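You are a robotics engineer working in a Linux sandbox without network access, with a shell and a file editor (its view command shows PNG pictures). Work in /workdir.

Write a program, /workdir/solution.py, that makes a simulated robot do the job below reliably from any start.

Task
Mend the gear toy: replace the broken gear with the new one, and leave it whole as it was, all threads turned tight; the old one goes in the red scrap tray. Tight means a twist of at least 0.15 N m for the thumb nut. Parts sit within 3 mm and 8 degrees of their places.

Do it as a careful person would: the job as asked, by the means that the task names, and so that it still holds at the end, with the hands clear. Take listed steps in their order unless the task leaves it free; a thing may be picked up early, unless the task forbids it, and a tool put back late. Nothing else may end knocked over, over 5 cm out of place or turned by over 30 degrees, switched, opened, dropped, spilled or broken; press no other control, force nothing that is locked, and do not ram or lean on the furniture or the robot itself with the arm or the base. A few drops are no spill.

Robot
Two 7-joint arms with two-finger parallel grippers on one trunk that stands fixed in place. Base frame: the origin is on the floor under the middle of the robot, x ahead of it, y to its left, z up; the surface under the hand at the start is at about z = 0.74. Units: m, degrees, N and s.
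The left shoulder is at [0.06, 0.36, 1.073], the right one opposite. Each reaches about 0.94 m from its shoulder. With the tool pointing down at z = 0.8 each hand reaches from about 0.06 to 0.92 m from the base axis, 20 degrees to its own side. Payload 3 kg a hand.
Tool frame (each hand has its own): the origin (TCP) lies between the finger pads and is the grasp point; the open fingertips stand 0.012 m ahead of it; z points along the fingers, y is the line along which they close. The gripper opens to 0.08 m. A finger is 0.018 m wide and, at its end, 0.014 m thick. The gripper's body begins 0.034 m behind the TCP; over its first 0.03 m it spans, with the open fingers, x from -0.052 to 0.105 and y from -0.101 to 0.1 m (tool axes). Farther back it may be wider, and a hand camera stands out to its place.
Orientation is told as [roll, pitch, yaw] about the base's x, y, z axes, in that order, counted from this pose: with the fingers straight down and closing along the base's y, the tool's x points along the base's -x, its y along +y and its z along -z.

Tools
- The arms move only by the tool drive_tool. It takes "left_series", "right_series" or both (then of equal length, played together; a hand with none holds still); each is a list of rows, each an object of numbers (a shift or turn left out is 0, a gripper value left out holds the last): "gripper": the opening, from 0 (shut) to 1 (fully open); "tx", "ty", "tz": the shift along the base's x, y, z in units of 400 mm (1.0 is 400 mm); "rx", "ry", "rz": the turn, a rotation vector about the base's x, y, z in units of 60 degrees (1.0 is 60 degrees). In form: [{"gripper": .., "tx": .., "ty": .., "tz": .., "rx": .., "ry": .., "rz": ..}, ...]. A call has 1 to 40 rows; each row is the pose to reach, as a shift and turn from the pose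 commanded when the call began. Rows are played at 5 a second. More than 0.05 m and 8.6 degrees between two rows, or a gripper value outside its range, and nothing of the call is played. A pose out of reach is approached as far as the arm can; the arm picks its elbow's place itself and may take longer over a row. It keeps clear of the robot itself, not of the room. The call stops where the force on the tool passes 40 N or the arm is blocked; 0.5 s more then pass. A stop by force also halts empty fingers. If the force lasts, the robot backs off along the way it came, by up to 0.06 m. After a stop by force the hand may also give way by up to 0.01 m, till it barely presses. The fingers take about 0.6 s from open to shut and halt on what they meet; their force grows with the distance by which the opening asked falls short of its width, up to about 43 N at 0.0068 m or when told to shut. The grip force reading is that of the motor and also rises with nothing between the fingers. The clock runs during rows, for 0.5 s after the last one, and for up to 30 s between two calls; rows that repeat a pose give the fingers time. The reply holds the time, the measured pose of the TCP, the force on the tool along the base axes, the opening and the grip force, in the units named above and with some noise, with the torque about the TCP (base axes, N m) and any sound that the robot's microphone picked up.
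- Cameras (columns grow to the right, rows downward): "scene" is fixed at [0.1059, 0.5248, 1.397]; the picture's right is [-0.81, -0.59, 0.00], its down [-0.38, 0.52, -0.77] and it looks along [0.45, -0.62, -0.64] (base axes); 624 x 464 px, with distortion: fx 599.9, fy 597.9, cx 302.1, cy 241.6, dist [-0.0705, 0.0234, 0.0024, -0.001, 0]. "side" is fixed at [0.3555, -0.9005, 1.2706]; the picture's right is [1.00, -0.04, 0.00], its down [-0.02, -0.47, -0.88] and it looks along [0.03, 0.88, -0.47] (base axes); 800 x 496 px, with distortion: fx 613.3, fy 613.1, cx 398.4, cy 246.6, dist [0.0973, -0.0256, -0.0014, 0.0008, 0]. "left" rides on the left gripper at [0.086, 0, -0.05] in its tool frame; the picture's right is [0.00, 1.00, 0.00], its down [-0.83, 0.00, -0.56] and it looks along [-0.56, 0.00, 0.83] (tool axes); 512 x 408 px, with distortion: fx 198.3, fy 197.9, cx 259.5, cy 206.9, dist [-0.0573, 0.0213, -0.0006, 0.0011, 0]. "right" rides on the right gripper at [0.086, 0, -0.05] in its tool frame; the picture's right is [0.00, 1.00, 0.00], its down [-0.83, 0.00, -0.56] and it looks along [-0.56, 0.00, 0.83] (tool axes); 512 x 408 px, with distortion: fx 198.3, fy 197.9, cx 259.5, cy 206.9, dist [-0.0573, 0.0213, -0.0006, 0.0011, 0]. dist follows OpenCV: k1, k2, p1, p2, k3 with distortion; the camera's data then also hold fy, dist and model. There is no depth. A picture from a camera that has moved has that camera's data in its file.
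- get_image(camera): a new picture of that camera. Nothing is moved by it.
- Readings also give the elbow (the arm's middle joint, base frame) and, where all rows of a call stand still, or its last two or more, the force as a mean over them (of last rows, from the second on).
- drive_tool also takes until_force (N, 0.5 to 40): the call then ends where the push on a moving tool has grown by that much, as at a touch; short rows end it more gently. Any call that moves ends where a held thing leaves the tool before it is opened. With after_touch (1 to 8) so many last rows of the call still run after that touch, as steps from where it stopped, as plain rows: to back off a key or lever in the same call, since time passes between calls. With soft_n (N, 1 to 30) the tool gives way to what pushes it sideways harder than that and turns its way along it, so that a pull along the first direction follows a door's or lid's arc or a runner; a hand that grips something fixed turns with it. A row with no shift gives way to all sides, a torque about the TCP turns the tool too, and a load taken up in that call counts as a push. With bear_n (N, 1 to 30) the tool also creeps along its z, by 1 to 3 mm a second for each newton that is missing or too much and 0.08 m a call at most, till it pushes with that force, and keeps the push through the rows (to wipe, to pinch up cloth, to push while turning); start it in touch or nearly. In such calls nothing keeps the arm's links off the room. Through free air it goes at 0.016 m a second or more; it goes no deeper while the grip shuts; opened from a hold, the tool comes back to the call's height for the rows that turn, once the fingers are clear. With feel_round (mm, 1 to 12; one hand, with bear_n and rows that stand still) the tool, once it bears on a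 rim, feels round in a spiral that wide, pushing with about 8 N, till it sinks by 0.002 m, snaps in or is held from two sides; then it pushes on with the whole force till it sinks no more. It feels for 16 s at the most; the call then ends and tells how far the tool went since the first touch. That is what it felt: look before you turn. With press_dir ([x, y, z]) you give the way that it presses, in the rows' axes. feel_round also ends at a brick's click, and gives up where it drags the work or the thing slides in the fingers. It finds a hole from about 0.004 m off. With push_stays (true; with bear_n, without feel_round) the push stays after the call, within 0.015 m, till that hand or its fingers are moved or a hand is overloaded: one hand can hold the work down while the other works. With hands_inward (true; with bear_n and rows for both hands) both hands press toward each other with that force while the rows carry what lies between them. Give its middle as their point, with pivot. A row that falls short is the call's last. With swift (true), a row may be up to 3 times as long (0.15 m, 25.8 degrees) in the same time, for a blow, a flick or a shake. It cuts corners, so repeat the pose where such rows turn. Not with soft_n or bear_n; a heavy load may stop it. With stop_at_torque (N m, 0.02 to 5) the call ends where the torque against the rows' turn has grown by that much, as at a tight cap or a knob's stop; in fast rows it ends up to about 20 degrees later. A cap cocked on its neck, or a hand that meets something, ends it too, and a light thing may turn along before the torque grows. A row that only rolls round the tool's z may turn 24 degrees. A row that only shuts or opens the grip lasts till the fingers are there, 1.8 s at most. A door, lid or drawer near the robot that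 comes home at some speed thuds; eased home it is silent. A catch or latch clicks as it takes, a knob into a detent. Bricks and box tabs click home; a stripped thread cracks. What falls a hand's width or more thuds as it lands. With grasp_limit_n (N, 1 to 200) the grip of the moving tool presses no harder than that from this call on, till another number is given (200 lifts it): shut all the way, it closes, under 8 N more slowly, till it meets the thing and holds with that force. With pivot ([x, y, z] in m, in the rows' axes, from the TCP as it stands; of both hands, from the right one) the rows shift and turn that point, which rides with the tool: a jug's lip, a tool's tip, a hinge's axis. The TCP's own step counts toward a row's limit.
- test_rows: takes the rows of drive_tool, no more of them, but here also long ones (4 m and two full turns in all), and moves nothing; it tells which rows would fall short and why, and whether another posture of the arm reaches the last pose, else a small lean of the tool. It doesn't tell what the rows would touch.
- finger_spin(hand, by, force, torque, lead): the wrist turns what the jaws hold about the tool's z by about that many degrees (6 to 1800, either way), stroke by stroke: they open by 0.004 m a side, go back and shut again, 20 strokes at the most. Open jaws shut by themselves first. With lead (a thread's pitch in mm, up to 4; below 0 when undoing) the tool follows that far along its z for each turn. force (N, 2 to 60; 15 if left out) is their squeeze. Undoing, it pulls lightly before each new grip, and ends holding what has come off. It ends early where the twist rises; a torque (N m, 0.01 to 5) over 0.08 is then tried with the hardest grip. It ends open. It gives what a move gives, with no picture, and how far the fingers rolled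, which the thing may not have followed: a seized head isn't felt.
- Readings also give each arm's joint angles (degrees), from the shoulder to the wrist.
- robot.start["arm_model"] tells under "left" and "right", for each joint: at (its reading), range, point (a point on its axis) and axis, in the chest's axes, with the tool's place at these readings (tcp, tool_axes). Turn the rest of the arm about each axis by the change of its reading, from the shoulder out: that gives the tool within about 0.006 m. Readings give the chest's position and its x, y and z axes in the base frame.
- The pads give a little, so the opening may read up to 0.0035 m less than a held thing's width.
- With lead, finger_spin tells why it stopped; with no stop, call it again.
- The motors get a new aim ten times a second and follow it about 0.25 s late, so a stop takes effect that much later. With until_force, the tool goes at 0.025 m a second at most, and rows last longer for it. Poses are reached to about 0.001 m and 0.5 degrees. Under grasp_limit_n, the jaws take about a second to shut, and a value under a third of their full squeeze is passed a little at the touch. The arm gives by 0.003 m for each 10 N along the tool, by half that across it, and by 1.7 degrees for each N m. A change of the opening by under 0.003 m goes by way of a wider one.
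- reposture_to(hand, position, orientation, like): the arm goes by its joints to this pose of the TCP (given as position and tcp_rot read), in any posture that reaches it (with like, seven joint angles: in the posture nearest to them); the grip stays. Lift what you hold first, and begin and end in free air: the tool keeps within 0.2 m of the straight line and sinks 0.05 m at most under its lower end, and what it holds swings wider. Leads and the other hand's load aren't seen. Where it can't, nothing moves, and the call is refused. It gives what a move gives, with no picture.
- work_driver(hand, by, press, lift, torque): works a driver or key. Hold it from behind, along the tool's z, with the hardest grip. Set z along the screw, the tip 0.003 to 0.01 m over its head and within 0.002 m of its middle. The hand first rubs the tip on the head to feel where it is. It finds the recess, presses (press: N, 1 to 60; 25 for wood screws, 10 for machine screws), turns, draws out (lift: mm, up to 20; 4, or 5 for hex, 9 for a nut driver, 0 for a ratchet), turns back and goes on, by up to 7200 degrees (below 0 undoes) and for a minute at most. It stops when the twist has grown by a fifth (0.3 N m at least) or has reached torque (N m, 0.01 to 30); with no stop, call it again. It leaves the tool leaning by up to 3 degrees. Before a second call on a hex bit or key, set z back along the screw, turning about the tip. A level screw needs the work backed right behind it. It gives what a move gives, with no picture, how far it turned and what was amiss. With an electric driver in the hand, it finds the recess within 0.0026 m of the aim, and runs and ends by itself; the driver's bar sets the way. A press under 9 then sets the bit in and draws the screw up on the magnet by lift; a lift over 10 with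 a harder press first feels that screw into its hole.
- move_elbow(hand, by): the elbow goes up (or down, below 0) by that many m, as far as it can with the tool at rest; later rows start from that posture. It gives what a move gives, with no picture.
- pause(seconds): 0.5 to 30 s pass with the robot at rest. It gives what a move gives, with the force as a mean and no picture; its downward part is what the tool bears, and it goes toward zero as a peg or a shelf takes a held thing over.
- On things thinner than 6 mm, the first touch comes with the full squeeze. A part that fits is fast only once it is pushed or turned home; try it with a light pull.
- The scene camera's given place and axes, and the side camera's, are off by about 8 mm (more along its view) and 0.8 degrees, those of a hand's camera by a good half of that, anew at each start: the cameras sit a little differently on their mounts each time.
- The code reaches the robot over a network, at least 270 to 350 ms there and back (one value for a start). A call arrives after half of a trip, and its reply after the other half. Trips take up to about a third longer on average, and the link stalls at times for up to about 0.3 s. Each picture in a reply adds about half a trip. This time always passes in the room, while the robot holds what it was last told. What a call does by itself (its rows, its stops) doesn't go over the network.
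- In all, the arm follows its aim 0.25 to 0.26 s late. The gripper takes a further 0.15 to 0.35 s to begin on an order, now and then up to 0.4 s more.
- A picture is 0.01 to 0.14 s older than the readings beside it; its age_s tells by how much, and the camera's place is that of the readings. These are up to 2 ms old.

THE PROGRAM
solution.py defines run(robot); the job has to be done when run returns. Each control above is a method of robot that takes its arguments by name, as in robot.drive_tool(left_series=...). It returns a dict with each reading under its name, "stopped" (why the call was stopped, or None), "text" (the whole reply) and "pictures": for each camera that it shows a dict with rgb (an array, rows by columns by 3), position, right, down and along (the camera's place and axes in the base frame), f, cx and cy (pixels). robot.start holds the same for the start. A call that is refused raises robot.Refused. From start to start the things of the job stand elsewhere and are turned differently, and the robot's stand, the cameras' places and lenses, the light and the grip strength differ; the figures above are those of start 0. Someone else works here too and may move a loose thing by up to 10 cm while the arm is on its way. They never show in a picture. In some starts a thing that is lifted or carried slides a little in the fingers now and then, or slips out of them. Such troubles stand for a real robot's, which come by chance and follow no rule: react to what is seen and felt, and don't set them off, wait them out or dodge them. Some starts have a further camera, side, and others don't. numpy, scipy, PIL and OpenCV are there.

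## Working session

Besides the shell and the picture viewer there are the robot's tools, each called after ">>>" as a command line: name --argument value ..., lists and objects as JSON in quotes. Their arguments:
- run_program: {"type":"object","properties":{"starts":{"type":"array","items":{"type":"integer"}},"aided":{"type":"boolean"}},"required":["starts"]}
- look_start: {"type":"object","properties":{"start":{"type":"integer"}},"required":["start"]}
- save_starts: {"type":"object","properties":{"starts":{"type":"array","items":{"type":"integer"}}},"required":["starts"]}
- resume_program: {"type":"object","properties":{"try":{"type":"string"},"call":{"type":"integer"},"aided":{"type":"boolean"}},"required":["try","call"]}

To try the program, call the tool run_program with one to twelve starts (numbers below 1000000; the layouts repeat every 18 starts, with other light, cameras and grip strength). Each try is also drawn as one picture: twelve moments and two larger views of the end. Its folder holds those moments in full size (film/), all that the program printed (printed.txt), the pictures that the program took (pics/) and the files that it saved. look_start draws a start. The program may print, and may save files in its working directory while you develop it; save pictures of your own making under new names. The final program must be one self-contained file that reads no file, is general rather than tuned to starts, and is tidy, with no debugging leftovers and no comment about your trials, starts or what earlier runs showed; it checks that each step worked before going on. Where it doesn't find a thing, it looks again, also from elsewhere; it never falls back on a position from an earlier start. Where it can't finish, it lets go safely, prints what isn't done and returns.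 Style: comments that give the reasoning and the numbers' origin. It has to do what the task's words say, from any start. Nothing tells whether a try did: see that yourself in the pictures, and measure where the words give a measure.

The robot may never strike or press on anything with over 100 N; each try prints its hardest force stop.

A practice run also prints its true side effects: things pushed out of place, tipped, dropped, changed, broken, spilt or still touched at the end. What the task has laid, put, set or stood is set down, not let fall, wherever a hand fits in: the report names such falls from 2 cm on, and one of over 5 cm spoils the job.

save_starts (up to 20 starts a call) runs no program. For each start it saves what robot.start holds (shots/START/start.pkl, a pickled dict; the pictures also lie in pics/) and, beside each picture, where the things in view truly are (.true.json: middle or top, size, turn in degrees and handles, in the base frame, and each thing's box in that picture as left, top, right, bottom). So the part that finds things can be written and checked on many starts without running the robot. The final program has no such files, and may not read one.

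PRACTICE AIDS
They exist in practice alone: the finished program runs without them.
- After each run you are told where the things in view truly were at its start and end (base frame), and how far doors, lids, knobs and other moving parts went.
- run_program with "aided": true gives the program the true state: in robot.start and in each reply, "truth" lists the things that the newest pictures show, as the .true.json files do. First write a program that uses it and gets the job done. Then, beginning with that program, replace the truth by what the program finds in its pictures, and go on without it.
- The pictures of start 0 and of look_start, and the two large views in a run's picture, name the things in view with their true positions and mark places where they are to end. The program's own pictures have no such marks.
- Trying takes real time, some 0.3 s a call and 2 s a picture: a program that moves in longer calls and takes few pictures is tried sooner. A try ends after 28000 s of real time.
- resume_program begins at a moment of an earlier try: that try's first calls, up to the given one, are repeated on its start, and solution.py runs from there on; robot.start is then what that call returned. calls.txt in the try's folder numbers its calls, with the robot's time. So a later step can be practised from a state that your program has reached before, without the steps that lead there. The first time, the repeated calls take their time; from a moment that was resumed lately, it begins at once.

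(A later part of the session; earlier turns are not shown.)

```bash
cd /workdir; cat dev/src/p3_vision.py
```

```text
# ---------------------------------------------------------------------------
# Seeing: a thing is found by its colour, and its outline is then fitted to
# the edges in the picture.
# ---------------------------------------------------------------------------

# The hand camera in the tool frame, as the task gives it; its columns are right, down, along.
NOMINAL_MOUNT = shift(0.086, 0, -0.05) @ np.array(
    [[0, -0.8268, -0.5625, 0], [1, 0, 0, 0], [0, -0.5625, 0.8268, 0], [0, 0, 0, 1]])

# Hues as (log red/green, log blue/green), which shadows hardly change, and their spread.
# Each picture's colour cast is first taken out by giving the mat its usual hue.
MAT_HUE = np.array([-0.19, 0.01])
HUES = {"green": (-0.70, -0.55, 0.28), "red": (1.05, -0.05, 0.40), "orange": (0.65, -1.15, 0.36),
        "pink": (0.45, 0.27, 0.24), "yellow": (0.25, -1.25, 0.30), "blue": (-0.70, 0.80, 0.45),
        "cream": (0.0, -0.13, 0.12), "wood": (0.17, -0.50, 0.17), "mat": (*MAT_HUE, 0.075),
        "clear": (-0.17, 0.11, 0.065), "black": (-0.10, 0.12, 0.095)}

# Maps of the table from above cover all that the hands can reach on it.
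CELL = 2.5 * MM
CELLS = np.dstack(np.meshgrid(np.arange(0.15, 0.95, CELL), np.arange(-0.8, 0.65, CELL),
                              indexing="ij"))


def hues(rgb, blur):
    logs = np.log(cv2.GaussianBlur(rgb, (0, 0), blur) + 4)
    return logs[..., ::2] - logs[..., 1:2]


def balanced(rgb):
    """The picture with the commonest hue near the mat's made equal to it."""
    near = hues(rgb, 1.5)[:View.HAND_ROW:3, ::3].reshape(-1, 2) - MAT_HUE
    counts, reds, blues = np.histogram2d(*near.T, bins=40, range=[[-0.13, 0.13], [-0.13, 0.13]])
    red, blue = np.unravel_index(cv2.GaussianBlur(counts, (0, 0), 2).argmax(), counts.shape)
    return rgb * np.exp(-np.float32([reds[red:red + 2].mean(), 0, blues[blue:blue + 2].mean()]))


class View:
    """One picture of a hand camera, with the tool's pose when it was taken."""

    HAND_ROW = 352  # the gripper's body fills the rows from here on

    def __init__(self, picture, offset, mount, opening):
        camera = np.eye(4)
        camera[:3, :3] = np.transpose([picture["right"], picture["down"], picture["along"]])
        camera[:3, :3] = Rotation.from_matrix(camera[:3, :3]).as_matrix()
        camera[:3, 3] = np.asarray(picture["position"]) - offset
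        self.tool = camera @ inverse(NOMINAL_MOUNT)
        self.mount = mount
        self.opening = opening
        self.focal = np.array([picture["f"], picture.get("fy", picture["f"])])
        self.centre = np.array([picture["cx"], picture["cy"]])
        self.dist = np.array(picture.get("dist", np.zeros(5)), float)
        self.rgb = balanced(np.asarray(picture["rgb"], np.float32))
        self.maps = {}

    @property
    def camera(self):
        return self.tool @ self.mount

    def pixels(self, points):
        """Where points that are given in the camera's frame show."""
        x, y = (points[:, :2] / np.maximum(points[:, 2:], 0.005)).T
        k1, k2, p1, p2, k3 = self.dist
        r2 = np.minimum(x * x + y * y, 4)  # the lens formula only holds within the picture
        radial = 1 + r2 * (k1 + r2 * (k2 + r2 * k3))
        bent = np.c_[x * radial + 2 * p1 * x * y + p2 * (r2 + 2 * x * x),
                     y * radial + 2 * p2 * x * y + p1 * (r2 + 2 * y * y)]
        return bent * self.focal + self.centre

    def project(self, points):
        return self.pixels(carried(inverse(self.camera), np.atleast_2d(points)))

    def inside(self, pixels, margin=4):
        return ((pixels >= margin).all(1) & (pixels[:, 0] < self.rgb.shape[1] - margin)
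                & (pixels[:, 1] < self.HAND_ROW - margin))

    def likeness(self, colour):
        """For each pixel, from 0 to 1, how much it looks like this colour."""
        if colour not in self.maps:
            red, blue, spread = HUES[colour]
            # A hue that differs only faintly from its neighbours needs more smoothing.
            away = ((hues(self.rgb, 0.6 if spread > 0.1 else 1.2) - [red, blue]) ** 2).sum(2)
            self.maps[colour] = np.float32(1 / (1 + (away / spread ** 2) ** 2))
        return self.maps[colour]

    def covered(self, solids):
        """The pixels that these solids, given in the base frame, and the hand itself cover."""
        mask = np.zeros(self.rgb.shape[:2], np.uint8)
        mask[self.HAND_ROW:] = 1
        fingers = [carried(self.tool, solid) for solid in finger_solids(self.opening)]
        for solid in list(solids) + fingers:
            points = carried(inverse(self.camera), solid)
            if points[:, 2].max() > 0.02:
                corners = np.clip(self.pixels(self.rim(points, 4)), -2000, 2000)
                cv2.fillPoly(mask, [np.round(corners).astype(np.int32)], 1)
        return cv2.dilate(mask, np.ones((5, 5), np.uint8)) > 0

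    def from_above(self, colour, height, hidden=()):
        """The likeness to a colour for each cell at this height; nan where it isn't seen."""
        points = np.dstack([CELLS, np.full(CELLS.shape[:2], height)]).reshape(-1, 3)
        pixels = np.float32(self.project(points).reshape(CELLS.shape))
        like = np.where(self.covered(hidden), np.float32("nan"), self.likeness(colour))
        return cv2.remap(like, np.clip(pixels, -9, 999), None, cv2.INTER_LINEAR,
                         borderValue=float("nan"))

    def rim(self, points, spacing):
        """Points along the outline of one convex solid; all in the camera's frame."""
        if points[:, 2].min() < 0.005:
            points = np.c_[points[:, :2], np.maximum(points[:, 2], 0.005)]
        flat = (points[:, :2] / points[:, 2:] * self.focal).astype(np.float32)
        order = cv2.convexHull(flat, returnPoints=False)[:, 0]
        order = np.append(order, order[0])
        way = np.r_[0, np.cumsum(np.linalg.norm(np.diff(flat[order], axis=0), axis=1))]
        at = np.linspace(0, way[-1], int(np.clip(way[-1] / spacing, 8, 1500)), endpoint=False)
        # Equal steps in the picture are equal steps of point / depth and of 1 / depth.
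        ends = np.c_[points[order, :2], np.ones(len(order))] / points[order, 2:]
        steps = np.transpose([np.interp(at, way, column) for column in ends.T])
        return np.c_[steps[:, :2], np.ones(len(at))] / steps[:, 2:]

    def outline(self, shape, pose, spacing=2.0, behind_fingers=True):
        """Per colour, the shape's visible edge: points in its frame, pixels, outward normals."""
        to_camera = inverse(self.camera) @ pose
        layers = [(colour, [carried(to_camera, solid) for solid in solids])
                  for colour, solids in shape]
        if behind_fingers:
            layers.append((None, [carried(inverse(self.mount), solid)
                                  for solid in finger_solids(self.opening)]))
        height, width = self.rgb.shape[:2]
        ranks = np.zeros((2 * height, 2 * width), np.uint8)
        rims = []
        for rank, (colour, solids) in enumerate(layers, 1):
            for solid in solids:
                if solid[:, 2].max() < 0.02:
                    continue
                points = self.rim(solid, spacing)
                pixels = self.pixels(points)
                corners = np.round(np.clip(pixels, -2000, 2000) * 32).astype(np.int32)
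                cv2.fillPoly(ranks, [corners], rank, shift=4)
                if colour:
                    along = np.roll(pixels, -1, 0) - np.roll(pixels, 1, 0)
                    normals = along[:, ::-1] * [1, -1]
                    normals /= np.linalg.norm(normals, axis=1, keepdims=True) + 1e-9
                    rims.append((rank, np.c_[points, pixels, normals][self.inside(pixels)]))
        edges = []
        for rank, (colour, _) in enumerate(layers, 1):
            rows = [part for owner, part in rims if owner == rank and len(part)]
            if not rows:
                continue
            rows = np.vstack(rows)
            at = [ranks[tuple(np.round(2 * (rows[:, 3:5] + step * rows[:, 5:])).astype(int).T[::-1])]
                  for step in (-1.0, 1.0, 2.5)]
            rows = rows[(at[0] == rank) & (at[1] < rank) & (at[2] < rank)]
            if len(rows):
                edges.append((colour, carried(inverse(to_camera), rows[:, :3]),
                              rows[:, 3:5], rows[:, 5:]))
        return edges

    def edge_offsets(self, colour, pixels, normals, reach):
        """How far along each normal the colour really ends, and how clearly (0 to 1)."""
        steps = np.arange(-reach - 4, reach + 4.1, 0.5)
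        grid = (pixels[:, None] + steps[:, None] * normals[:, None]).astype(np.float32)
        like, rgb = (cv2.remap(image, grid[..., 0], grid[..., 1], cv2.INTER_LINEAR,
                               borderMode=cv2.BORDER_REPLICATE)
                     for image in (self.likeness(colour), self.rgb))
        if colour == "black":
            # Its unlit sides have no hue to speak of, so each halving of the light counts too.
            like = 0.4 * like - 0.7 * np.log2(rgb.mean(2) + 4)
        middle = np.arange(8, len(steps) - 8)
        drop = sum(like[:, middle - k] - like[:, middle + k] for k in (2, 3, 4)) / 3
        best = np.argmax(drop * (1 - 0.3 * (steps[middle] / reach) ** 2), axis=1)
        each = np.arange(len(pixels))
        near = rgb[each[:, None], middle[best][:, None] + np.arange(-8, 9)]
        if colour == "black":
            amount = -near.sum(2)
        else:
            # Blur mixes colours linearly. The part of the inner colour that the outer one
            # lacks therefore falls fastest at the true edge, whatever the shadows there.
            inner, outer = near[:, 3:6].mean(1), near[:, 12:15].mean(1) + 1
            outer /= np.linalg.norm(outer, axis=1, keepdims=True)
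            own = inner - outer * (inner * outer).sum(1, keepdims=True)
            amount = np.einsum("ijk,ik->ij", near, own)
        slope = amount[:, :-2] - amount[:, 2:]
        slope = slope[:, :-2] + 2 * slope[:, 1:-1] + slope[:, 2:]
        peak = 3 + np.argmax(slope[:, 3:10], axis=1)
        before, top, after = (slope[each, peak + k] for k in (-1, 0, 1))
        fine = np.clip((after - before) / np.maximum(4 * top - 2 * before - 2 * after, 1e-6), -1, 1)
        return steps[middle[best]] + 0.5 * (peak - 6 + fine), np.clip(drop[each, best], 0, 1)


def nudged(pose, change):
    """The pose moved in its own frame by a shift in mm and a turn in degrees."""
    return pose @ shift(*change[:3] * MM) @ turn(*change[3:6])


ON_SURFACE = (30, 30, 0, 0, 0, 30)  # spread in mm and degrees of a thing that can only slide
MOUNT_SPREAD = (4, 4, 4, 0.5, 0.5, 0.5)  # the task's figures for a hand camera


def fit(views, shape, pose, spread=ON_SURFACE, reaches=(8, 5, 3, 2), calibrate=False):
    """Fit a shape's pose to the edges in the views, looking for them within ever fewer pixels.

    With calibrate, the camera's mount is fitted too, and the finger pads then count as well.
    Gives the pose and the share of the outline that lies on a clear edge.
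    """
    spread = np.array(tuple(spread) + (MOUNT_SPREAD if calibrate else (0,) * 6), float)
    free = np.flatnonzero(spread)
    change = np.zeros(12)
    if calibrate:
        known = inverse(NOMINAL_MOUNT) @ views[0].mount
        change[6:] = np.r_[place(known) / MM, turn_between(np.eye(4), known)]
    for reach in reaches:
        found = []
        for view in views:
            edges = [(False, *edge) for edge in view.outline(shape, nudged(pose, change))]
            if calibrate and reach <= 5:
                edges += [(True, *edge) for edge in
                          view.outline(pads(view.opening), view.tool, behind_fingers=False)]
            for own, colour, points, pixels, normals in edges:
                offsets, clearness = view.edge_offsets(colour, pixels, normals, reach)
                found.append((view, own, points, pixels + offsets[:, None] * normals, normals,
                              clearness))
        if sum(len(edge[2]) for edge in found) < 12:
            return pose, 0.0
        clear = np.clip((np.concatenate([edge[-1] for edge in found]) - 0.1) / 0.25, 0, 1)

        def misses(trial):
            lengths = []
            for view, own, points, seen, normals, _ in found:
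                mount = nudged(NOMINAL_MOUNT, trial[6:]) if calibrate else view.mount
                frame = inverse(view.tool @ mount) @ (view.tool if own else nudged(pose, trial))
                lengths.append(((view.pixels(carried(frame, points)) - seen) * normals).sum(1))
            return np.concatenate(lengths)

        miss = misses(change)
        slopes = np.transpose([(misses(change + 0.01 * np.eye(12)[k]) - miss) / 0.01 for k in free])
        step = np.zeros(len(free))
        for width in (0.6, 0.4, 0.3, 0.25, 0.25):
            left = miss + slopes @ step
            weights = clear / (1 + (left / (width * reach)) ** 2) ** 2
            weighted = slopes.T * weights
            step = -np.linalg.solve(weighted @ slopes + np.diag(spread[free] ** -2.0),
                                    weighted @ miss + change[free] / spread[free] ** 2)
        change[free] += step
        if calibrate:
            for view in views:
                view.mount = nudged(NOMINAL_MOUNT, change[6:])
    # Each of the first two freedoms is judged by the edges that face its way: the long sides
    # of a thing still fit when it has been pushed along them.
    facing = slopes[:, :2] ** 2 / (np.sum(slopes[:, :2] ** 2, axis=1, keepdims=True) + 1e-9)
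    good = clear * (np.abs(miss + slopes @ step) < 1.0)
    return nudged(pose, change), float(np.min(good @ facing / (facing.sum(0) + 2)))


def from_above(views, colour, height, hidden=()):
    """The mean likeness over the views that see each cell; nan where none does."""
    maps = np.array([view.from_above(colour, height, hidden) for view in views])
    count = np.isfinite(maps).sum(0)
    return np.where(count > 0, np.nansum(maps, 0) / np.maximum(count, 1), np.nan)


def footprint(solids, size):
    """The cells that the solids cover from above, in a square round the origin."""
    mask = np.zeros((size, size), np.uint8)
    for solid in solids:
        corners = np.round((solid[:, 1::-1] / CELL + size // 2) * 16).astype(np.int32)
        cv2.fillConvexPoly(mask, cv2.convexHull(corners), 1, shift=4)
    return mask


def likely_poses(views, shape, rest, period, area, hidden=(), count=3):
    """Where within an area a shape's colours match best, as (score, pose), the best first.

    rest is the shape's pose but for a shift along the table and a turn about the vertical.
    """
    posed = moved(shape, rest)
    size = 2 * int(max(np.hypot(*solid[:, :2].T).max()
                       for _, solids in posed for solid in solids) / CELL) + 11
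    maps = [colour and np.float32(np.nan_to_num(
        from_above(views, colour, np.vstack(solids)[:, 2].mean(), hidden), nan=0.1))
        for colour, solids in posed]
    yaws = np.linspace(0, period, int(np.ceil(period / 10)), endpoint=False)
    scores = np.zeros((len(yaws),) + CELLS.shape[:2], np.float32)
    for score, yaw in zip(scores, yaws):
        masks = [footprint(solids, size) for _, solids in moved(posed, turn(z=yaw))]
        total = 0
        for k, like in enumerate(maps):
            inner = masks[k] > sum(masks[k + 1:])
            if like is None or not inner.any():
                continue
            # A colour has to be there within its outline and missing in a band round it.
            band = cv2.dilate(masks[k], np.ones((9, 9), np.uint8)) > masks[k]
            weight = np.sqrt(inner.sum())
            score += weight * cv2.filter2D(like, -1, inner / inner.sum() - band / band.sum())
            total += weight
        score *= area / total
    found = []
    for _ in range(count):
        k, i, j = np.unravel_index(scores.argmax(), scores.shape)
        found.append((float(scores[k, i, j]), level((*CELLS[i, j], 0), yaws[k]) @ rest))
        similar = np.abs(wrap(yaws - yaws[k], period)) < 25
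        scores[similar, max(i - 8, 0):i + 9, max(j - 8, 0):j + 9] = 0
    return found
```

```bash
cd /workdir; cat dev/src/p4_hand.py dev/src/p5_room.py
```

```text
# ---------------------------------------------------------------------------
# Moving one hand.
# ---------------------------------------------------------------------------

class Trouble(Exception):
    """A step didn't work; the message says why."""


class Missing(Trouble):
    """A thing isn't where it was thought to be."""

    def __init__(self, thing):
        super().__init__(f"the {thing.name} isn't where it was")
        self.thing = thing


def row(step=(0, 0, 0), swing=(0, 0, 0), opening=None):
    """One row of drive_tool, in its units of 0.4 m, 60 degrees and the full 0.08 m opening."""
    values = dict(zip(("tx", "ty", "tz", "rx", "ry", "rz"),
                      np.r_[np.divide(step, 0.4), np.divide(swing, 60)].tolist()))
    return values if opening is None else dict(values, gripper=min(opening / 0.08, 1.0))


class Hand:
    STEP, SWING, ROLL = 0.042, 8.0, 23.5  # a little under what a row may shift, turn and roll
    WRIST_MIDDLE, WRIST_ROOM = -45, 141  # the last joint, kept 23 degrees off both its ends

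    def __init__(self, robot, side, readings):
        self.robot, self.side, self.readings = robot, side, readings
        self.sign = 1 if side == "left" else -1
        self.shoulder = np.array([0.06, 0.36 * self.sign])
        self.mount = NOMINAL_MOUNT
        self.squeezing = False
        # The place that a picture states is off the readings by a small, steady shift.
        self.offset = (np.asarray(robot.start["pictures"][side]["position"])
                       - place(self.pose @ NOMINAL_MOUNT))

    def read(self, name):
        return self.readings[f"{self.side}_{name}"]

    @property
    def pose(self):
        pose = shift(*self.read("position"))
        pose[:3, :3] = Rotation.from_euler("xyz", self.read("tcp_rot"), degrees=True).as_matrix()
        return pose @ FINGERS_DOWN

    @property
    def width(self):
        return self.read("grip_width")

    def look(self):
        picture = self.robot.get_image(camera=self.side)["pictures"][self.side]
        return View(picture, self.offset, self.mount, self.width)

    def polar(self, point):
        """A point's distance and direction from the shoulder, seen from above."""
        x, y = np.asarray(point)[:2] - self.shoulder
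        return float(np.hypot(x, y)), float(np.degrees(np.arctan2(y, x)))

    def point_at(self, radius, direction, height):
        angle = np.radians(direction)
        return np.r_[self.shoulder + radius * np.array([np.cos(angle), np.sin(angle)]), height]

    def within_reach(self, point):
        radius, direction = self.polar(point)
        return self.point_at(np.clip(radius, 0.35, 0.72), direction, point[2])

    def wrist(self, pose):
        """The last joint's angle off its middle, with the elbow above the line to the hand."""
        return wrap(self.sign * (tool_yaw(pose) - self.polar(place(pose))[1]) - self.WRIST_MIDDLE)

    def yaw_at(self, point, wrist):
        return self.polar(point)[1] + self.sign * (wrist + self.WRIST_MIDDLE)

    def strain(self, pose):
        """From 0 for an easy pose to infinity for one beyond the folded or the stretched arm."""
        radius = self.polar(carried(pose, [0, 0, -0.2]))[0]
        if not 0.31 < radius < 0.785 or abs(self.wrist(pose)) > self.WRIST_ROOM + 1:
            return np.inf
        return (max(0.38 - radius, 0) / 0.05) ** 2 + (max(radius - 0.62, 0) / 0.12) ** 2

    def drive(self, rows, **options):
        """Play rows; gives why they were stopped, or None."""
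        try:
            reply = self.robot.drive_tool(**{f"{self.side}_series": rows}, **options)
        except self.robot.Refused as refusal:
            raise Trouble(f"the {self.side} arm refused a move: {refusal}") from refusal
        self.readings.update(reply)
        if "gripper" in rows[0]:
            self.squeezing = "grasp_limit_n" in options
        return reply["stopped"]

    def route(self, goal, height, turn_at, fineness=1):
        """Legs of poses: up to a height, round the shoulder to over the goal and down to it.

        The hand turns on the spot, at the share turn_at of the way, and never through the
        wrist's stop. It stands upright for a long turn, as a plain roll may be three times as fast.
        """
        def state(pose):
            lean = inverse(level(place(pose), tool_yaw(pose))) @ pose @ FINGERS_DOWN
            return np.r_[self.polar(place(pose)), pose[2, 3], self.wrist(pose),
                         turn_between(np.eye(4), lean)]

        def pose_of(values):
            point = self.point_at(*values[:3])
            return level(point, self.yaw_at(point, values[3])) @ turn(*values[4:]) @ FINGERS_DOWN

        first, last = state(self.pose), state(goal)
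        spot = np.r_[first[:2] + turn_at * (last[:2] - first[:2]), height]
        lean = first[4:] * (np.linalg.norm(first[4:]) < 1 or abs(last[3] - first[3]) < 50)
        corners = [first, np.r_[first[:2], height, first[3:]], np.r_[spot, first[3:]],
                   np.r_[spot, first[3], lean], np.r_[spot, last[3], lean], np.r_[spot, last[3:]],
                   np.r_[last[:2], height, last[3:]], last]
        legs = []
        for start, end in zip(corners, corners[1:]):
            change = np.abs(end - start)
            length = np.linalg.norm([change[0], np.radians(change[1]) * max(start[0], end[0]),
                                     change[2]])
            count = max(length / self.STEP, (change[1] + np.linalg.norm(change[4:])) / self.SWING,
                        change[3] / (self.ROLL if np.linalg.norm(start[4:]) < 1 else self.SWING))
            steps = int(np.ceil(count * fineness - 1e-6))
            legs.append([pose_of(start + (end - start) * (k + 1) / steps) for k in range(steps)])
        return legs

    def follow(self, legs, opening=None):
        """Go along a route, with a still row after each long leg, as the arm cuts corners."""
        poses = [pose for leg in legs for pose in leg + leg[1:][-1:]]
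        start, rows = self.pose, []
        for pose, following in zip(poses, poses[1:] + [None]):
            rows.append(row(place(pose) - place(start), turn_between(start, pose), opening))
            # A rotation vector flips at half a turn, so a call ends before that.
            if (following is None or len(rows) == 40
                    or np.linalg.norm(turn_between(start, following)) > 155):
                stopped = self.drive(rows)
                if stopped:
                    raise Trouble(f"the {self.side} hand was {stopped}")
                start, rows = pose, []
        if np.linalg.norm(place(self.pose) - place(start)) > 0.012:
            raise Trouble(f"the {self.side} hand didn't get where it was sent")

    def glide(self, goal, step=STEP, **options):
        """Go straight to a pose nearby; gives why it was stopped, or None."""
        way, swing = place(goal) - place(self.pose), turn_between(self.pose, goal)
        count = int(max(np.linalg.norm(way) / step, np.linalg.norm(swing) / self.SWING)) + 1
        shares = [(k + 1) / count for k in range(count)] + [1]
        return self.drive([row(way * share, swing * share) for share in shares], **options)

    def rise(self, height, step=0.02, **options):
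        return self.glide(raised(self.pose, height), step, **options)

    def approach(self, goal):
        """Come down on a pose from above.

        Friction leaves each move up to 1 mm off, so the last stretch is taken in short moves
        that each correct the one before.
        """
        for height in (0.008, 0.003, 0, 0):
            if height == 0 and np.linalg.norm(place(self.pose) - place(goal)) < 0.45 * MM:
                break
            if self.pose[2, 3] > goal[2, 3] + height - 2 * MM or height == 0:
                if self.glide(raised(goal, height), 0.005, until_force=6):
                    self.rise(0.03)
                    raise Trouble(f"the {self.side} hand met something on its way down")

    def push_down(self, depth, force):
        """Go down slowly by this much at the most; tells whether the force was met."""
        return bool(self.rise(-depth, 0.002, until_force=force))

    def open(self, opening):
        self.drive([row(opening=opening)])

    def shut(self, force):
        self.drive([row(opening=0), row()], grasp_limit_n=force)


# ---------------------------------------------------------------------------
# What stands where, and how much room a hand has among it.
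# ---------------------------------------------------------------------------

TABLE = 0.74  # from the task
MAT = TABLE + 9 * MM  # the repair mat's top, found by touch


def solids_of(shape):
    return [solid for _, solids in shape for solid in solids]


def skin(solids, spacing):
    """Points about this far apart all over the solids."""
    points = []
    for solid in solids:
        for a, b, c in solid[ConvexHull(solid).simplices]:
            count = int(max(np.linalg.norm([b - a, c - b, a - c], axis=1)) / spacing) + 1
            i, j = np.tril_indices(count + 1)
            points.append(a + np.outer(i / count, b - a) + np.outer(j / count, c - b))
    points = np.vstack(points)
    return points[np.unique(np.round(points / spacing), axis=0, return_index=True)[1]]


# The gripper's body as the task gives it, and the wrist above it.
BODY_SKIN = skin([block([-52, 105], [-101, 101], [-64, -34]), rod(55, -200, -64)], 9 * MM)


@functools.lru_cache(maxsize=None)
def hand_skin(opening_mm):
    return np.vstack([BODY_SKIN, skin(finger_solids(opening_mm * MM), 5 * MM)])


def clearance(obstacles, points, enough):
    """How near the points come to the obstacles, counted up to what is enough."""
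    return float(min(obstacles.query(points, distance_upper_bound=enough)[0].min(), enough))


class Thing:
    """Something that lies by itself or rides on a carrier: the toy, the tray or a hand."""

    def __init__(self, name, shape, period):
        self.name, self.shape = name, shape
        self.period = period  # it looks the same when turned by this much; 0 if it is round
        self.carrier, self.local = None, None
        self.skin = skin(solids_of(shape), 4 * MM)

    @property
    def pose(self):
        return self.carrier.pose @ self.local if self.carrier else self.local

    def put(self, pose, carrier=None):
        self.carrier, self.local = carrier, inverse(carrier.pose) @ pose if carrier else pose


class Part(Thing):
    """A part of the toy.

    seat: its pose in the toy. entry: how far above that it first meets a shaft, stud or pin.
    grip: the TCP's height over its underside when it is held. width: what the fingers then read.
    """

    def __init__(self, name, shape, period, seat, entry=0, grip=0, width=0, round_grip=True):
        super().__init__(name, shape, period)
        self.seat, self.entry, self.grip, self.width = seat, entry * MM, grip * MM, width * MM
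        self.opening = self.width + 16 * MM
        self.grip_turns = range(0, 360, 15 if round_grip else 180)

    def grip_pose(self, yaw, lean=0):
        """The tool's pose in the part's frame."""
        return tool_pose((0, 0, self.grip), yaw, lean)


class Table:
    """The mat and the things round it that are no part of the job, as seen from above."""

    def __init__(self, views, toy, hidden):
        mat = from_above(views, "mat", MAT, hidden)
        wood = from_above(views, "wood", TABLE, hidden)
        seen = np.isfinite(mat) & np.isfinite(wood)
        bare = cv2.morphologyEx(np.uint8(seen & (mat > 0.5)), cv2.MORPH_OPEN, np.ones((5, 5)))
        # The floor may have the same hue; the mat is the patch that surrounds the toy.
        labels = cv2.connectedComponents(bare, connectivity=4)[1]
        nearby = labels[(labels > 0) & (np.linalg.norm(CELLS - place(toy)[:2], axis=2) < 0.15)]
        if len(nearby) * CELL ** 2 < 0.005:
            raise Trouble("the repair mat isn't in sight")
        bare = np.uint8(labels == np.bincount(nearby).argmax())
        self.mat = cv2.fillConvexPoly(np.zeros_like(bare), cv2.convexHull(cv2.findNonZero(bare)), 1)
        # Loose things are looked for on the mat and as far off it as they may be moved.
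        off_mat = cv2.distanceTransform(1 - self.mat, cv2.DIST_L2, 5) * CELL
        self.area = np.float32(off_mat < 0.1)
        self.free = cv2.morphologyEx(bare | (self.mat & ~seen), cv2.MORPH_CLOSE, np.ones((5, 5)))
        # What hides the table beyond the mat may be as tall as the leaflet, 0.27 m.
        beyond = CELLS[..., 0] > CELLS[self.mat > 0, 0].mean()
        other = np.uint8(seen & beyond & (wood < 0.15) & (mat < 0.3) & (off_mat > 0.008))
        other = cv2.morphologyEx(other, cv2.MORPH_OPEN, np.ones((9, 9)))
        self.inner = cv2.distanceTransform(self.free, cv2.DIST_L2, 5) * CELL > 0.01
        rim = (other > cv2.erode(other, np.ones((3, 3)))) & (off_mat < 0.2)
        self.others = np.array([(x, y, z) for x, y in CELLS[rim][::2]
                                for z in np.arange(TABLE, TABLE + 0.27, 0.008)]).reshape(-1, 3)

    def spots(self):
        """Places on the mat, 15 mm apart."""
        return CELLS[::6, ::6][self.free[::6, ::6] > 0]

    def is_free(self, points):
        """Whether all these points lie over the mat, 10 mm or more from its edge."""
        cells = np.round((points[:, :2] - CELLS[0, 0]) / CELL).astype(int)
        return bool(self.inner[tuple(np.clip(cells, 0, np.array(self.mat.shape) - 1).T)].all())

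    def rule_out(self, pose):
        self.inner &= np.linalg.norm(CELLS - place(pose)[:2], axis=2) > 0.02
```

```bash
cd /workdir; cat dev/src/p6_bench.py
```

```text
# ---------------------------------------------------------------------------
# The work bench: keeping track of the things, and handling any one of them.
# ---------------------------------------------------------------------------

SEEN = 0.4  # a thing counts as seen when this share of its outline lies on clear edges
HOVER = 0.045  # from this far over its grip, a thing shows whole in front of the fingers
CARRY_FORCE = 25  # N; some fifty times the weight of any part


class Bench:
    def __init__(self, robot):
        readings = dict(robot.start)
        self.hands = [Hand(robot, side, readings) for side in ("left", "right")]
        self.table = None
        self.toy = Thing("toy", BASE, 360)
        self.tray = Thing("scrap tray", TRAY, 180)
        # Headings of the seats are first guesses from the leaflet; they are measured on the toy.
        self.flower = Part("flower wheel", FLOWER, 72, level((0.042, 0, 0.048), 15), 11, 42, 20)
        self.crank = Part("crank", CRANK, 360, level((-0.042, 0, 0.048), 15), 11, 19.5, 21.3,
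                          round_grip=False)
        self.nuts = [Part("thumb nut", NUT, 0, shift(x, 0, 0.045), 11, 21.5, 25)
                     for x in (-0.084, 0.084)]
        self.cover = Part("cover", COVER, 180, shift(z=0.041), 18, 13.5, 54, round_grip=False)
        self.old_gear, self.new_gear = (
            Part(name, big_gear(colour), 22.5, shift(z=0.019), 14, 23, 17)
            for name, colour in (("broken gear", "cream"), ("new gear", "orange")))
        self.small_gears = [Part(name, small_gear(colour), 30, level((x, 0, 0.019), 15))
                            for name, colour, x in (("crank gear", "red", -0.042),
                                                    ("flower gear", "blue", 0.042))]
        self.parts = [*self.small_gears, self.old_gear, self.cover, *self.nuts,
                      self.crank, self.flower]
        for part in self.parts:
            part.carrier, part.local = self.toy, part.seat
        self.parts.append(self.new_gear)

    def things(self, but=None):
        """All whose place is known, but for one thing and what rides on it."""
        return [thing for thing in [self.toy, self.tray, *self.parts]
                if thing.local is not None and but not in (thing, thing.carrier or thing)
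                and (thing.carrier is not self.toy or self.toy.local is not None)]

    def solids(self, but=None):
        return [solid for thing in self.things(but) for solid in solids_of(moved(thing.shape, thing.pose))]

    def held_by(self, hand):
        return next((part for part in self.parts if part.carrier is hand), None)

    def other(self, hand):
        return self.hands[hand is self.hands[0]]

    # Looking

    def looks(self, thing):
        """A thing's shape, with the parts on it that help to place it and those that hide it."""
        marks = [*self.nuts, self.crank, self.flower]
        if self.cover.carrier is not self.toy:
            marks += self.small_gears
        shape = list(thing.shape)
        for part in self.parts:
            if part.carrier is thing:
                shape += moved(part.shape, part.local, part in marks)
        for part in self.parts:
            if isinstance(part.carrier, Hand) and part is not thing and thing.local is not None:
                shape += moved(part.shape, inverse(thing.pose) @ part.pose, False)
        return shape

    def measure(self, view, thing, spread=None):
        """Correct a thing's pose by a picture; tells whether it was seen about there."""
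        spread = spread or (30, 30, 0, 0, 0, 30 if thing.period else 0)
        pose, share = fit([view], self.looks(thing), thing.pose, spread)
        if share >= SEEN:
            thing.put(pose, thing.carrier)
        return share >= SEEN

    def overview(self, hand, point):
        """A picture from high up, leaning so that the camera looks nearly straight down."""
        point = hand.within_reach((*point[:2], 1.02))
        self.travel(hand, tool_pose(point, 0, -15), None if self.held_by(hand) else 0.08)
        return hand.look()

    def overviews(self):
        """Pictures of all the table in reach; a picture spans 0.8 m across and 0.6 m ahead."""
        for x, left, right in ((0.42, 0.16, -0.32), (0.54, 0.05, -0.45), (0.4, 0.35, -0.15)):
            yield [self.overview(hand, (x, y)) for hand, y in zip(self.hands, (left, right))]

    def recognise(self, views, thing):
        """Look for a thing all over the table; tells whether it was found."""
        shape = self.looks(thing)
        guesses = likely_poses(views, shape, shift(z=MAT), thing.period or 10,
                               self.table.area if self.table else 1, self.solids(but=thing))
        fits = [(score, *fit([view], shape, guess, (30, 30, 0, 0, 0, 30 if thing.period else 0)))
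                for score, guess in guesses if score > 0.15 for view in views]
        fits = [(score + share, pose) for score, pose, share in fits if score + share > 0.5]
        if not fits:
            return False
        pose = max(fits, key=lambda entry: entry[0])[1]
        if thing.local is not None:
            # Of the headings that look alike, the one nearest to the last is taken.
            alike = 180 if thing is self.toy else thing.period or 1
            change = heading(pose) - heading(thing.pose)
            pose = spun(pose, wrap(change, alike) - change)
        thing.put(pose)
        return True

    def find(self, thing):
        """Look from above where a thing was last, and then everywhere."""
        if thing.local is not None:
            last = place(thing.pose)
            hand = min(self.hands, key=lambda hand: hand.polar(last)[0] + bool(self.held_by(hand)))
            if self.recognise([self.overview(hand, last)], thing):
                return
        if not any(self.recognise(views, thing) for views in self.overviews()):
            raise Trouble(f"the {thing.name} is nowhere to be seen")

    def survey(self):
        """Find the toy, set the cameras right on it, and then find the mat and the other things."""
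        views = next((views for views in self.overviews() if self.recognise(views, self.toy)), None)
        if not views:
            raise Trouble("the toy is nowhere to be seen")
        self.table = Table(views, self.toy.pose, self.solids())
        closer = [view for hand, overview in zip(self.hands[::-1], views[::-1])
                  for view in self.calibrate(hand, overview)]
        self.table = Table(views + closer, self.toy.pose, self.solids())
        for thing in (self.tray, self.new_gear):
            if not self.recognise(views, thing):
                self.find(thing)
        self.table = Table(views + closer, self.toy.pose, self.solids())

    def calibrate(self, hand, overview):
        """Find how the hand's camera sits, from pictures of the toy at three turns of the wrist.

        The overview's other place tells a turn of the camera from one of the toy.
        """
        views = []
        for wrist, along, height in ((0, 0, 0.19), (-115, -0.04, 0.15), (115, 0.04, 0.14)):
            point = hand.within_reach(carried(self.toy.pose, (along, 0, height)))
            self.travel(hand, tool_pose(point, hand.yaw_at(point, wrist)), 0.08)
            views.append(hand.look())
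        pose, _ = fit(views, self.looks(self.toy), self.toy.pose,
                      reaches=(20, 14, 10, 7, 5, 4, 3), calibrate=True)
        for part in (self.crank, self.flower):
            turned, _ = fit(views, part.shape, pose @ part.seat, (0, 0, 0, 0, 0, 30))
            part.local = part.seat = inverse(pose) @ turned
        shape = self.looks(self.toy)
        if min(fit([view], shape, pose, (0.1, 0.1, 0, 0, 0, 0), (2,))[1] for view in views) < SEEN:
            raise Missing(self.toy)
        overview.mount = views[0].mount
        earlier, share = fit([overview], shape, pose)
        unmoved = share >= SEEN and apart(earlier, pose) < 0.008
        pose, _ = fit(views + [overview] * unmoved, shape, pose, reaches=(5, 3, 2, 2), calibrate=True)
        hand.mount = views[0].mount
        self.toy.put(pose)
        return views

    def check_hold(self, hand, view):
        """Make sure that the hand still has its part, and see how it sits in the fingers."""
        part = self.held_by(hand)
        if hand.width < part.width / 2:
            part.put(part.pose)
            raise Missing(part)
        # Between flat pads a part can only slide along them and swing about the closing line.
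        tool, share = fit([view], moved(part.shape, part.local), view.tool, (1, 0.3, 1, 0.3, 2, 2))
        if share >= SEEN:
            part.local = inverse(view.tool) @ tool @ part.local

    # Getting about

    def obstacles(self, but=None, more=()):
        points = [carried(thing.pose, thing.skin) for thing in self.things(but)
                  if not isinstance(thing.carrier, Hand)]
        around_mat = self.table.others if self.table else np.zeros((0, 3))
        return cKDTree(np.vstack([around_mat, *points, *more]))

    def make_room(self, hand, goal):
        """Swing the other arm outwards if the way leads near its hand."""
        other = self.other(hand)
        way = np.linspace(place(hand.pose), place(goal), 8)[:, :2]
        if np.linalg.norm(way - place(other.pose)[:2], axis=1).min() > 0.36:
            return
        # Each hand sweeps 0.15 m round its TCP; the rest is for the forearms.
        for direction in other.sign * np.arange(-30, 56, 5):
            point = other.point_at(0.42, direction, max(other.pose[2, 3], 0.93))
            if np.linalg.norm(way - point[:2], axis=1).min() > 0.42 and (
                    other.sign * (point[1] - goal[1, 3]) > 0.25):
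                break
        wrist = np.clip(other.wrist(other.pose), -Hand.WRIST_ROOM, Hand.WRIST_ROOM)
        other.follow(other.route(tool_pose(point, other.yaw_at(point, wrist)), point[2], 1))

    def travel(self, hand, goal, opening=None, beside=False):
        """Take the lowest way to a pose that leaves 15 mm of room all round.

        With beside, the other hand stays, and this one turns before it sets out.
        """
        if not beside:
            self.make_room(hand, goal)
        points = hand_skin(round(max(hand.width, opening or 0) / MM))
        part = self.held_by(hand)
        if part:
            points = np.vstack([points, carried(part.local, part.skin)])
        obstacles = self.obstacles()
        lowest = max(hand.pose[2, 3], goal[2, 3])
        ways = []
        for height, turn_at in itertools.product(np.arange(lowest, max(lowest, 0.93) + MM, 0.012),
                                                 (0,) if beside else (0.5, 0, 1)):
            legs = hand.route(goal, height, turn_at, fineness=3)[1:-1]
            swept = np.vstack([carried(pose, points) for leg in legs for pose in leg] or [points])
            ways.append((clearance(obstacles, swept, 0.015), height, turn_at))
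            if ways[-1][0] == 0.015:
                break
        _, height, turn_at = max(ways, key=lambda way: way[0])
        hand.follow(hand.route(goal, height, turn_at), opening)

    def come_to(self, hand, thing, pose, opening=None):
        """Bring a hand to a pose in a thing's frame, and see from there that the thing has stayed."""
        for _ in range(3):
            goal = thing.pose @ pose
            if np.isinf(hand.strain(goal)):
                raise Trouble(f"the {thing.name} is out of the {hand.side} hand's reach")
            self.travel(hand, goal, opening)
            view = hand.look()
            if self.held_by(hand):
                self.check_hold(hand, view)
            if not self.measure(view, thing):
                break
            if apart(goal, thing.pose @ pose) < 0.012:
                return view
        raise Missing(thing)

    # Choosing grips and places

    def awkwardness(self, hand, pose, opening, obstacles):
        """How hard a pose is to reach and how tight; infinite if it can't be taken."""
        strain = hand.strain(pose)
        if np.isinf(strain):
            return strain
        room = clearance(obstacles, carried(pose, hand_skin(round(opening / MM))), 0.02)
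        return strain + ((0.02 - room) / 0.006) ** 2

    def effort(self, hand, start, goal):
        """A small cost for the way between two poses, to choose among equals."""
        return apart(start, goal) + abs(hand.wrist(start) - hand.wrist(goal)) / 600

    def best_grip(self, part, targets=()):
        """The hand, and its pose in the part's frame, that best suit the part and a target."""
        obstacles = self.obstacles(but=part)
        choices = []
        for hand, yaw in itertools.product(self.hands, part.grip_turns):
            grip = part.grip_pose(yaw)
            start = part.pose @ grip
            cost = (self.awkwardness(hand, start, part.opening, obstacles)
                    + self.effort(hand, hand.pose, start))
            if targets and np.isfinite(cost):
                cost += self.best_target(hand, part, grip, targets, obstacles)[0]
            choices.append((cost, hand, grip))
        cost, hand, grip = min(choices, key=lambda choice: choice[0])
        if np.isinf(cost):
            raise Trouble(f"no hand can take the {part.name} where it has to go")
        return hand, grip

    def best_target(self, hand, part, grip, targets, obstacles):
        """Of poses that are all right for a part, the easiest with this grip, with its cost."""
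        return min(((self.awkwardness(hand, target @ grip, part.opening, obstacles)
                     + self.effort(hand, part.pose @ grip, target @ grip), target)
                    for target in targets), key=lambda choice: choice[0])

    def parking(self, hand, part, grip, keep_clear=()):
        """The nearest pose on the mat with room to set a part down and take it up again."""
        obstacles = self.obstacles(but=part, more=keep_clear)
        start = part.pose @ grip
        upright = part.grip_pose(tool_yaw(grip))
        options = sorted((10 * np.linalg.norm(spot - place(part.pose)[:2]) + abs(angle) / 200,
                          angle, *spot)
                         for spot in self.table.spots() for angle in range(-90, 91, 30))
        best = np.inf, None
        for cost, angle, x, y in options:
            if cost > best[0]:
                break
            pose = level((x, y, MAT), heading(part.pose) + angle)
            points = carried(pose, part.skin)
            if np.isinf(hand.strain(pose @ grip)) or not self.table.is_free(points):
                continue
            cost += ((0.035 - clearance(obstacles, points, 0.035)) / 0.008) ** 2
            for tool in (grip, upright):
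                if cost < best[0]:
                    cost += self.awkwardness(hand, pose @ tool, part.opening, obstacles)
            best = min(best, (cost + self.effort(hand, start, pose @ grip), pose),
                       key=lambda choice: choice[0])
        return best

    # Handling

    def take(self, hand, part, force=CARRY_FORCE):
        """Shut the fingers on a part, which they centre between them."""
        hand.shut(force)
        if abs(hand.width - part.width) > 0.004:
            hand.open(part.opening)
            hand.rise(HOVER)
            raise Missing(part)
        local = inverse(hand.pose) @ part.pose
        return shift(y=-local[1, 3]) @ local

    def lift(self, hand, part, local, height):
        """Lift a gripped part; if it drags the toy along, put it back."""
        start = hand.pose
        if hand.rise(height, 0.005, until_force=3):
            hand.glide(start, 0.005, until_force=5)
            raise Trouble(f"the {part.name} doesn't come free")
        part.carrier, part.local = hand, local

    def pick_up(self, part, targets=()):
        """Get a loose part into a hand that can take it to one of the targets."""
        if isinstance(part.carrier, Hand):
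            return part.carrier
        hand, grip = self.best_grip(part, targets)
        self.come_to(hand, part, raised(grip, HOVER), part.opening)
        hand.approach(part.pose @ grip)
        self.lift(hand, part, self.take(hand, part), 0.015)
        return hand

    def set_down(self, hand, part, pose, carrier=None):
        """Lower a part from over a pose until it stands, and let go."""
        goal = pose @ inverse(part.local)
        hand.glide(raised(goal, 0.005), 0.005, until_force=3)
        if not hand.push_down(0.02, 2) or hand.pose[2, 3] > goal[2, 3] + 0.004:
            hand.rise(0.03)
            self.table.rule_out(pose)
            raise Trouble(f"the {part.name} found no footing")
        standing = part.pose
        part.put(level((*place(standing)[:2], pose[2, 3]), heading(standing)), carrier)
        hand.open(part.opening)
        hand.rise(HOVER)
        if not self.measure(hand.look(), part):
            raise Missing(part)

    def park(self, part, keep_clear=()):
        """Set a held part aside on the mat."""
        hand = part.carrier
        cost, pose = self.parking(hand, part, inverse(part.local), keep_clear)
        if np.isinf(cost):
            raise Trouble(f"there is no room for the {part.name}")
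        self.travel(hand, raised(pose @ inverse(part.local), 0.02))
        self.check_hold(hand, hand.look())
        self.set_down(hand, part, pose)

    def clear_hands(self):
        """Let go of whatever is still fixed to the toy, and lift both hands off."""
        for hand in self.hands:
            if hand.pose[2, 3] < MAT + 0.12:
                if hand.squeezing and not self.held_by(hand):
                    hand.open(hand.width + 0.008)
                hand.rise(MAT + 0.13 - hand.pose[2, 3])
```

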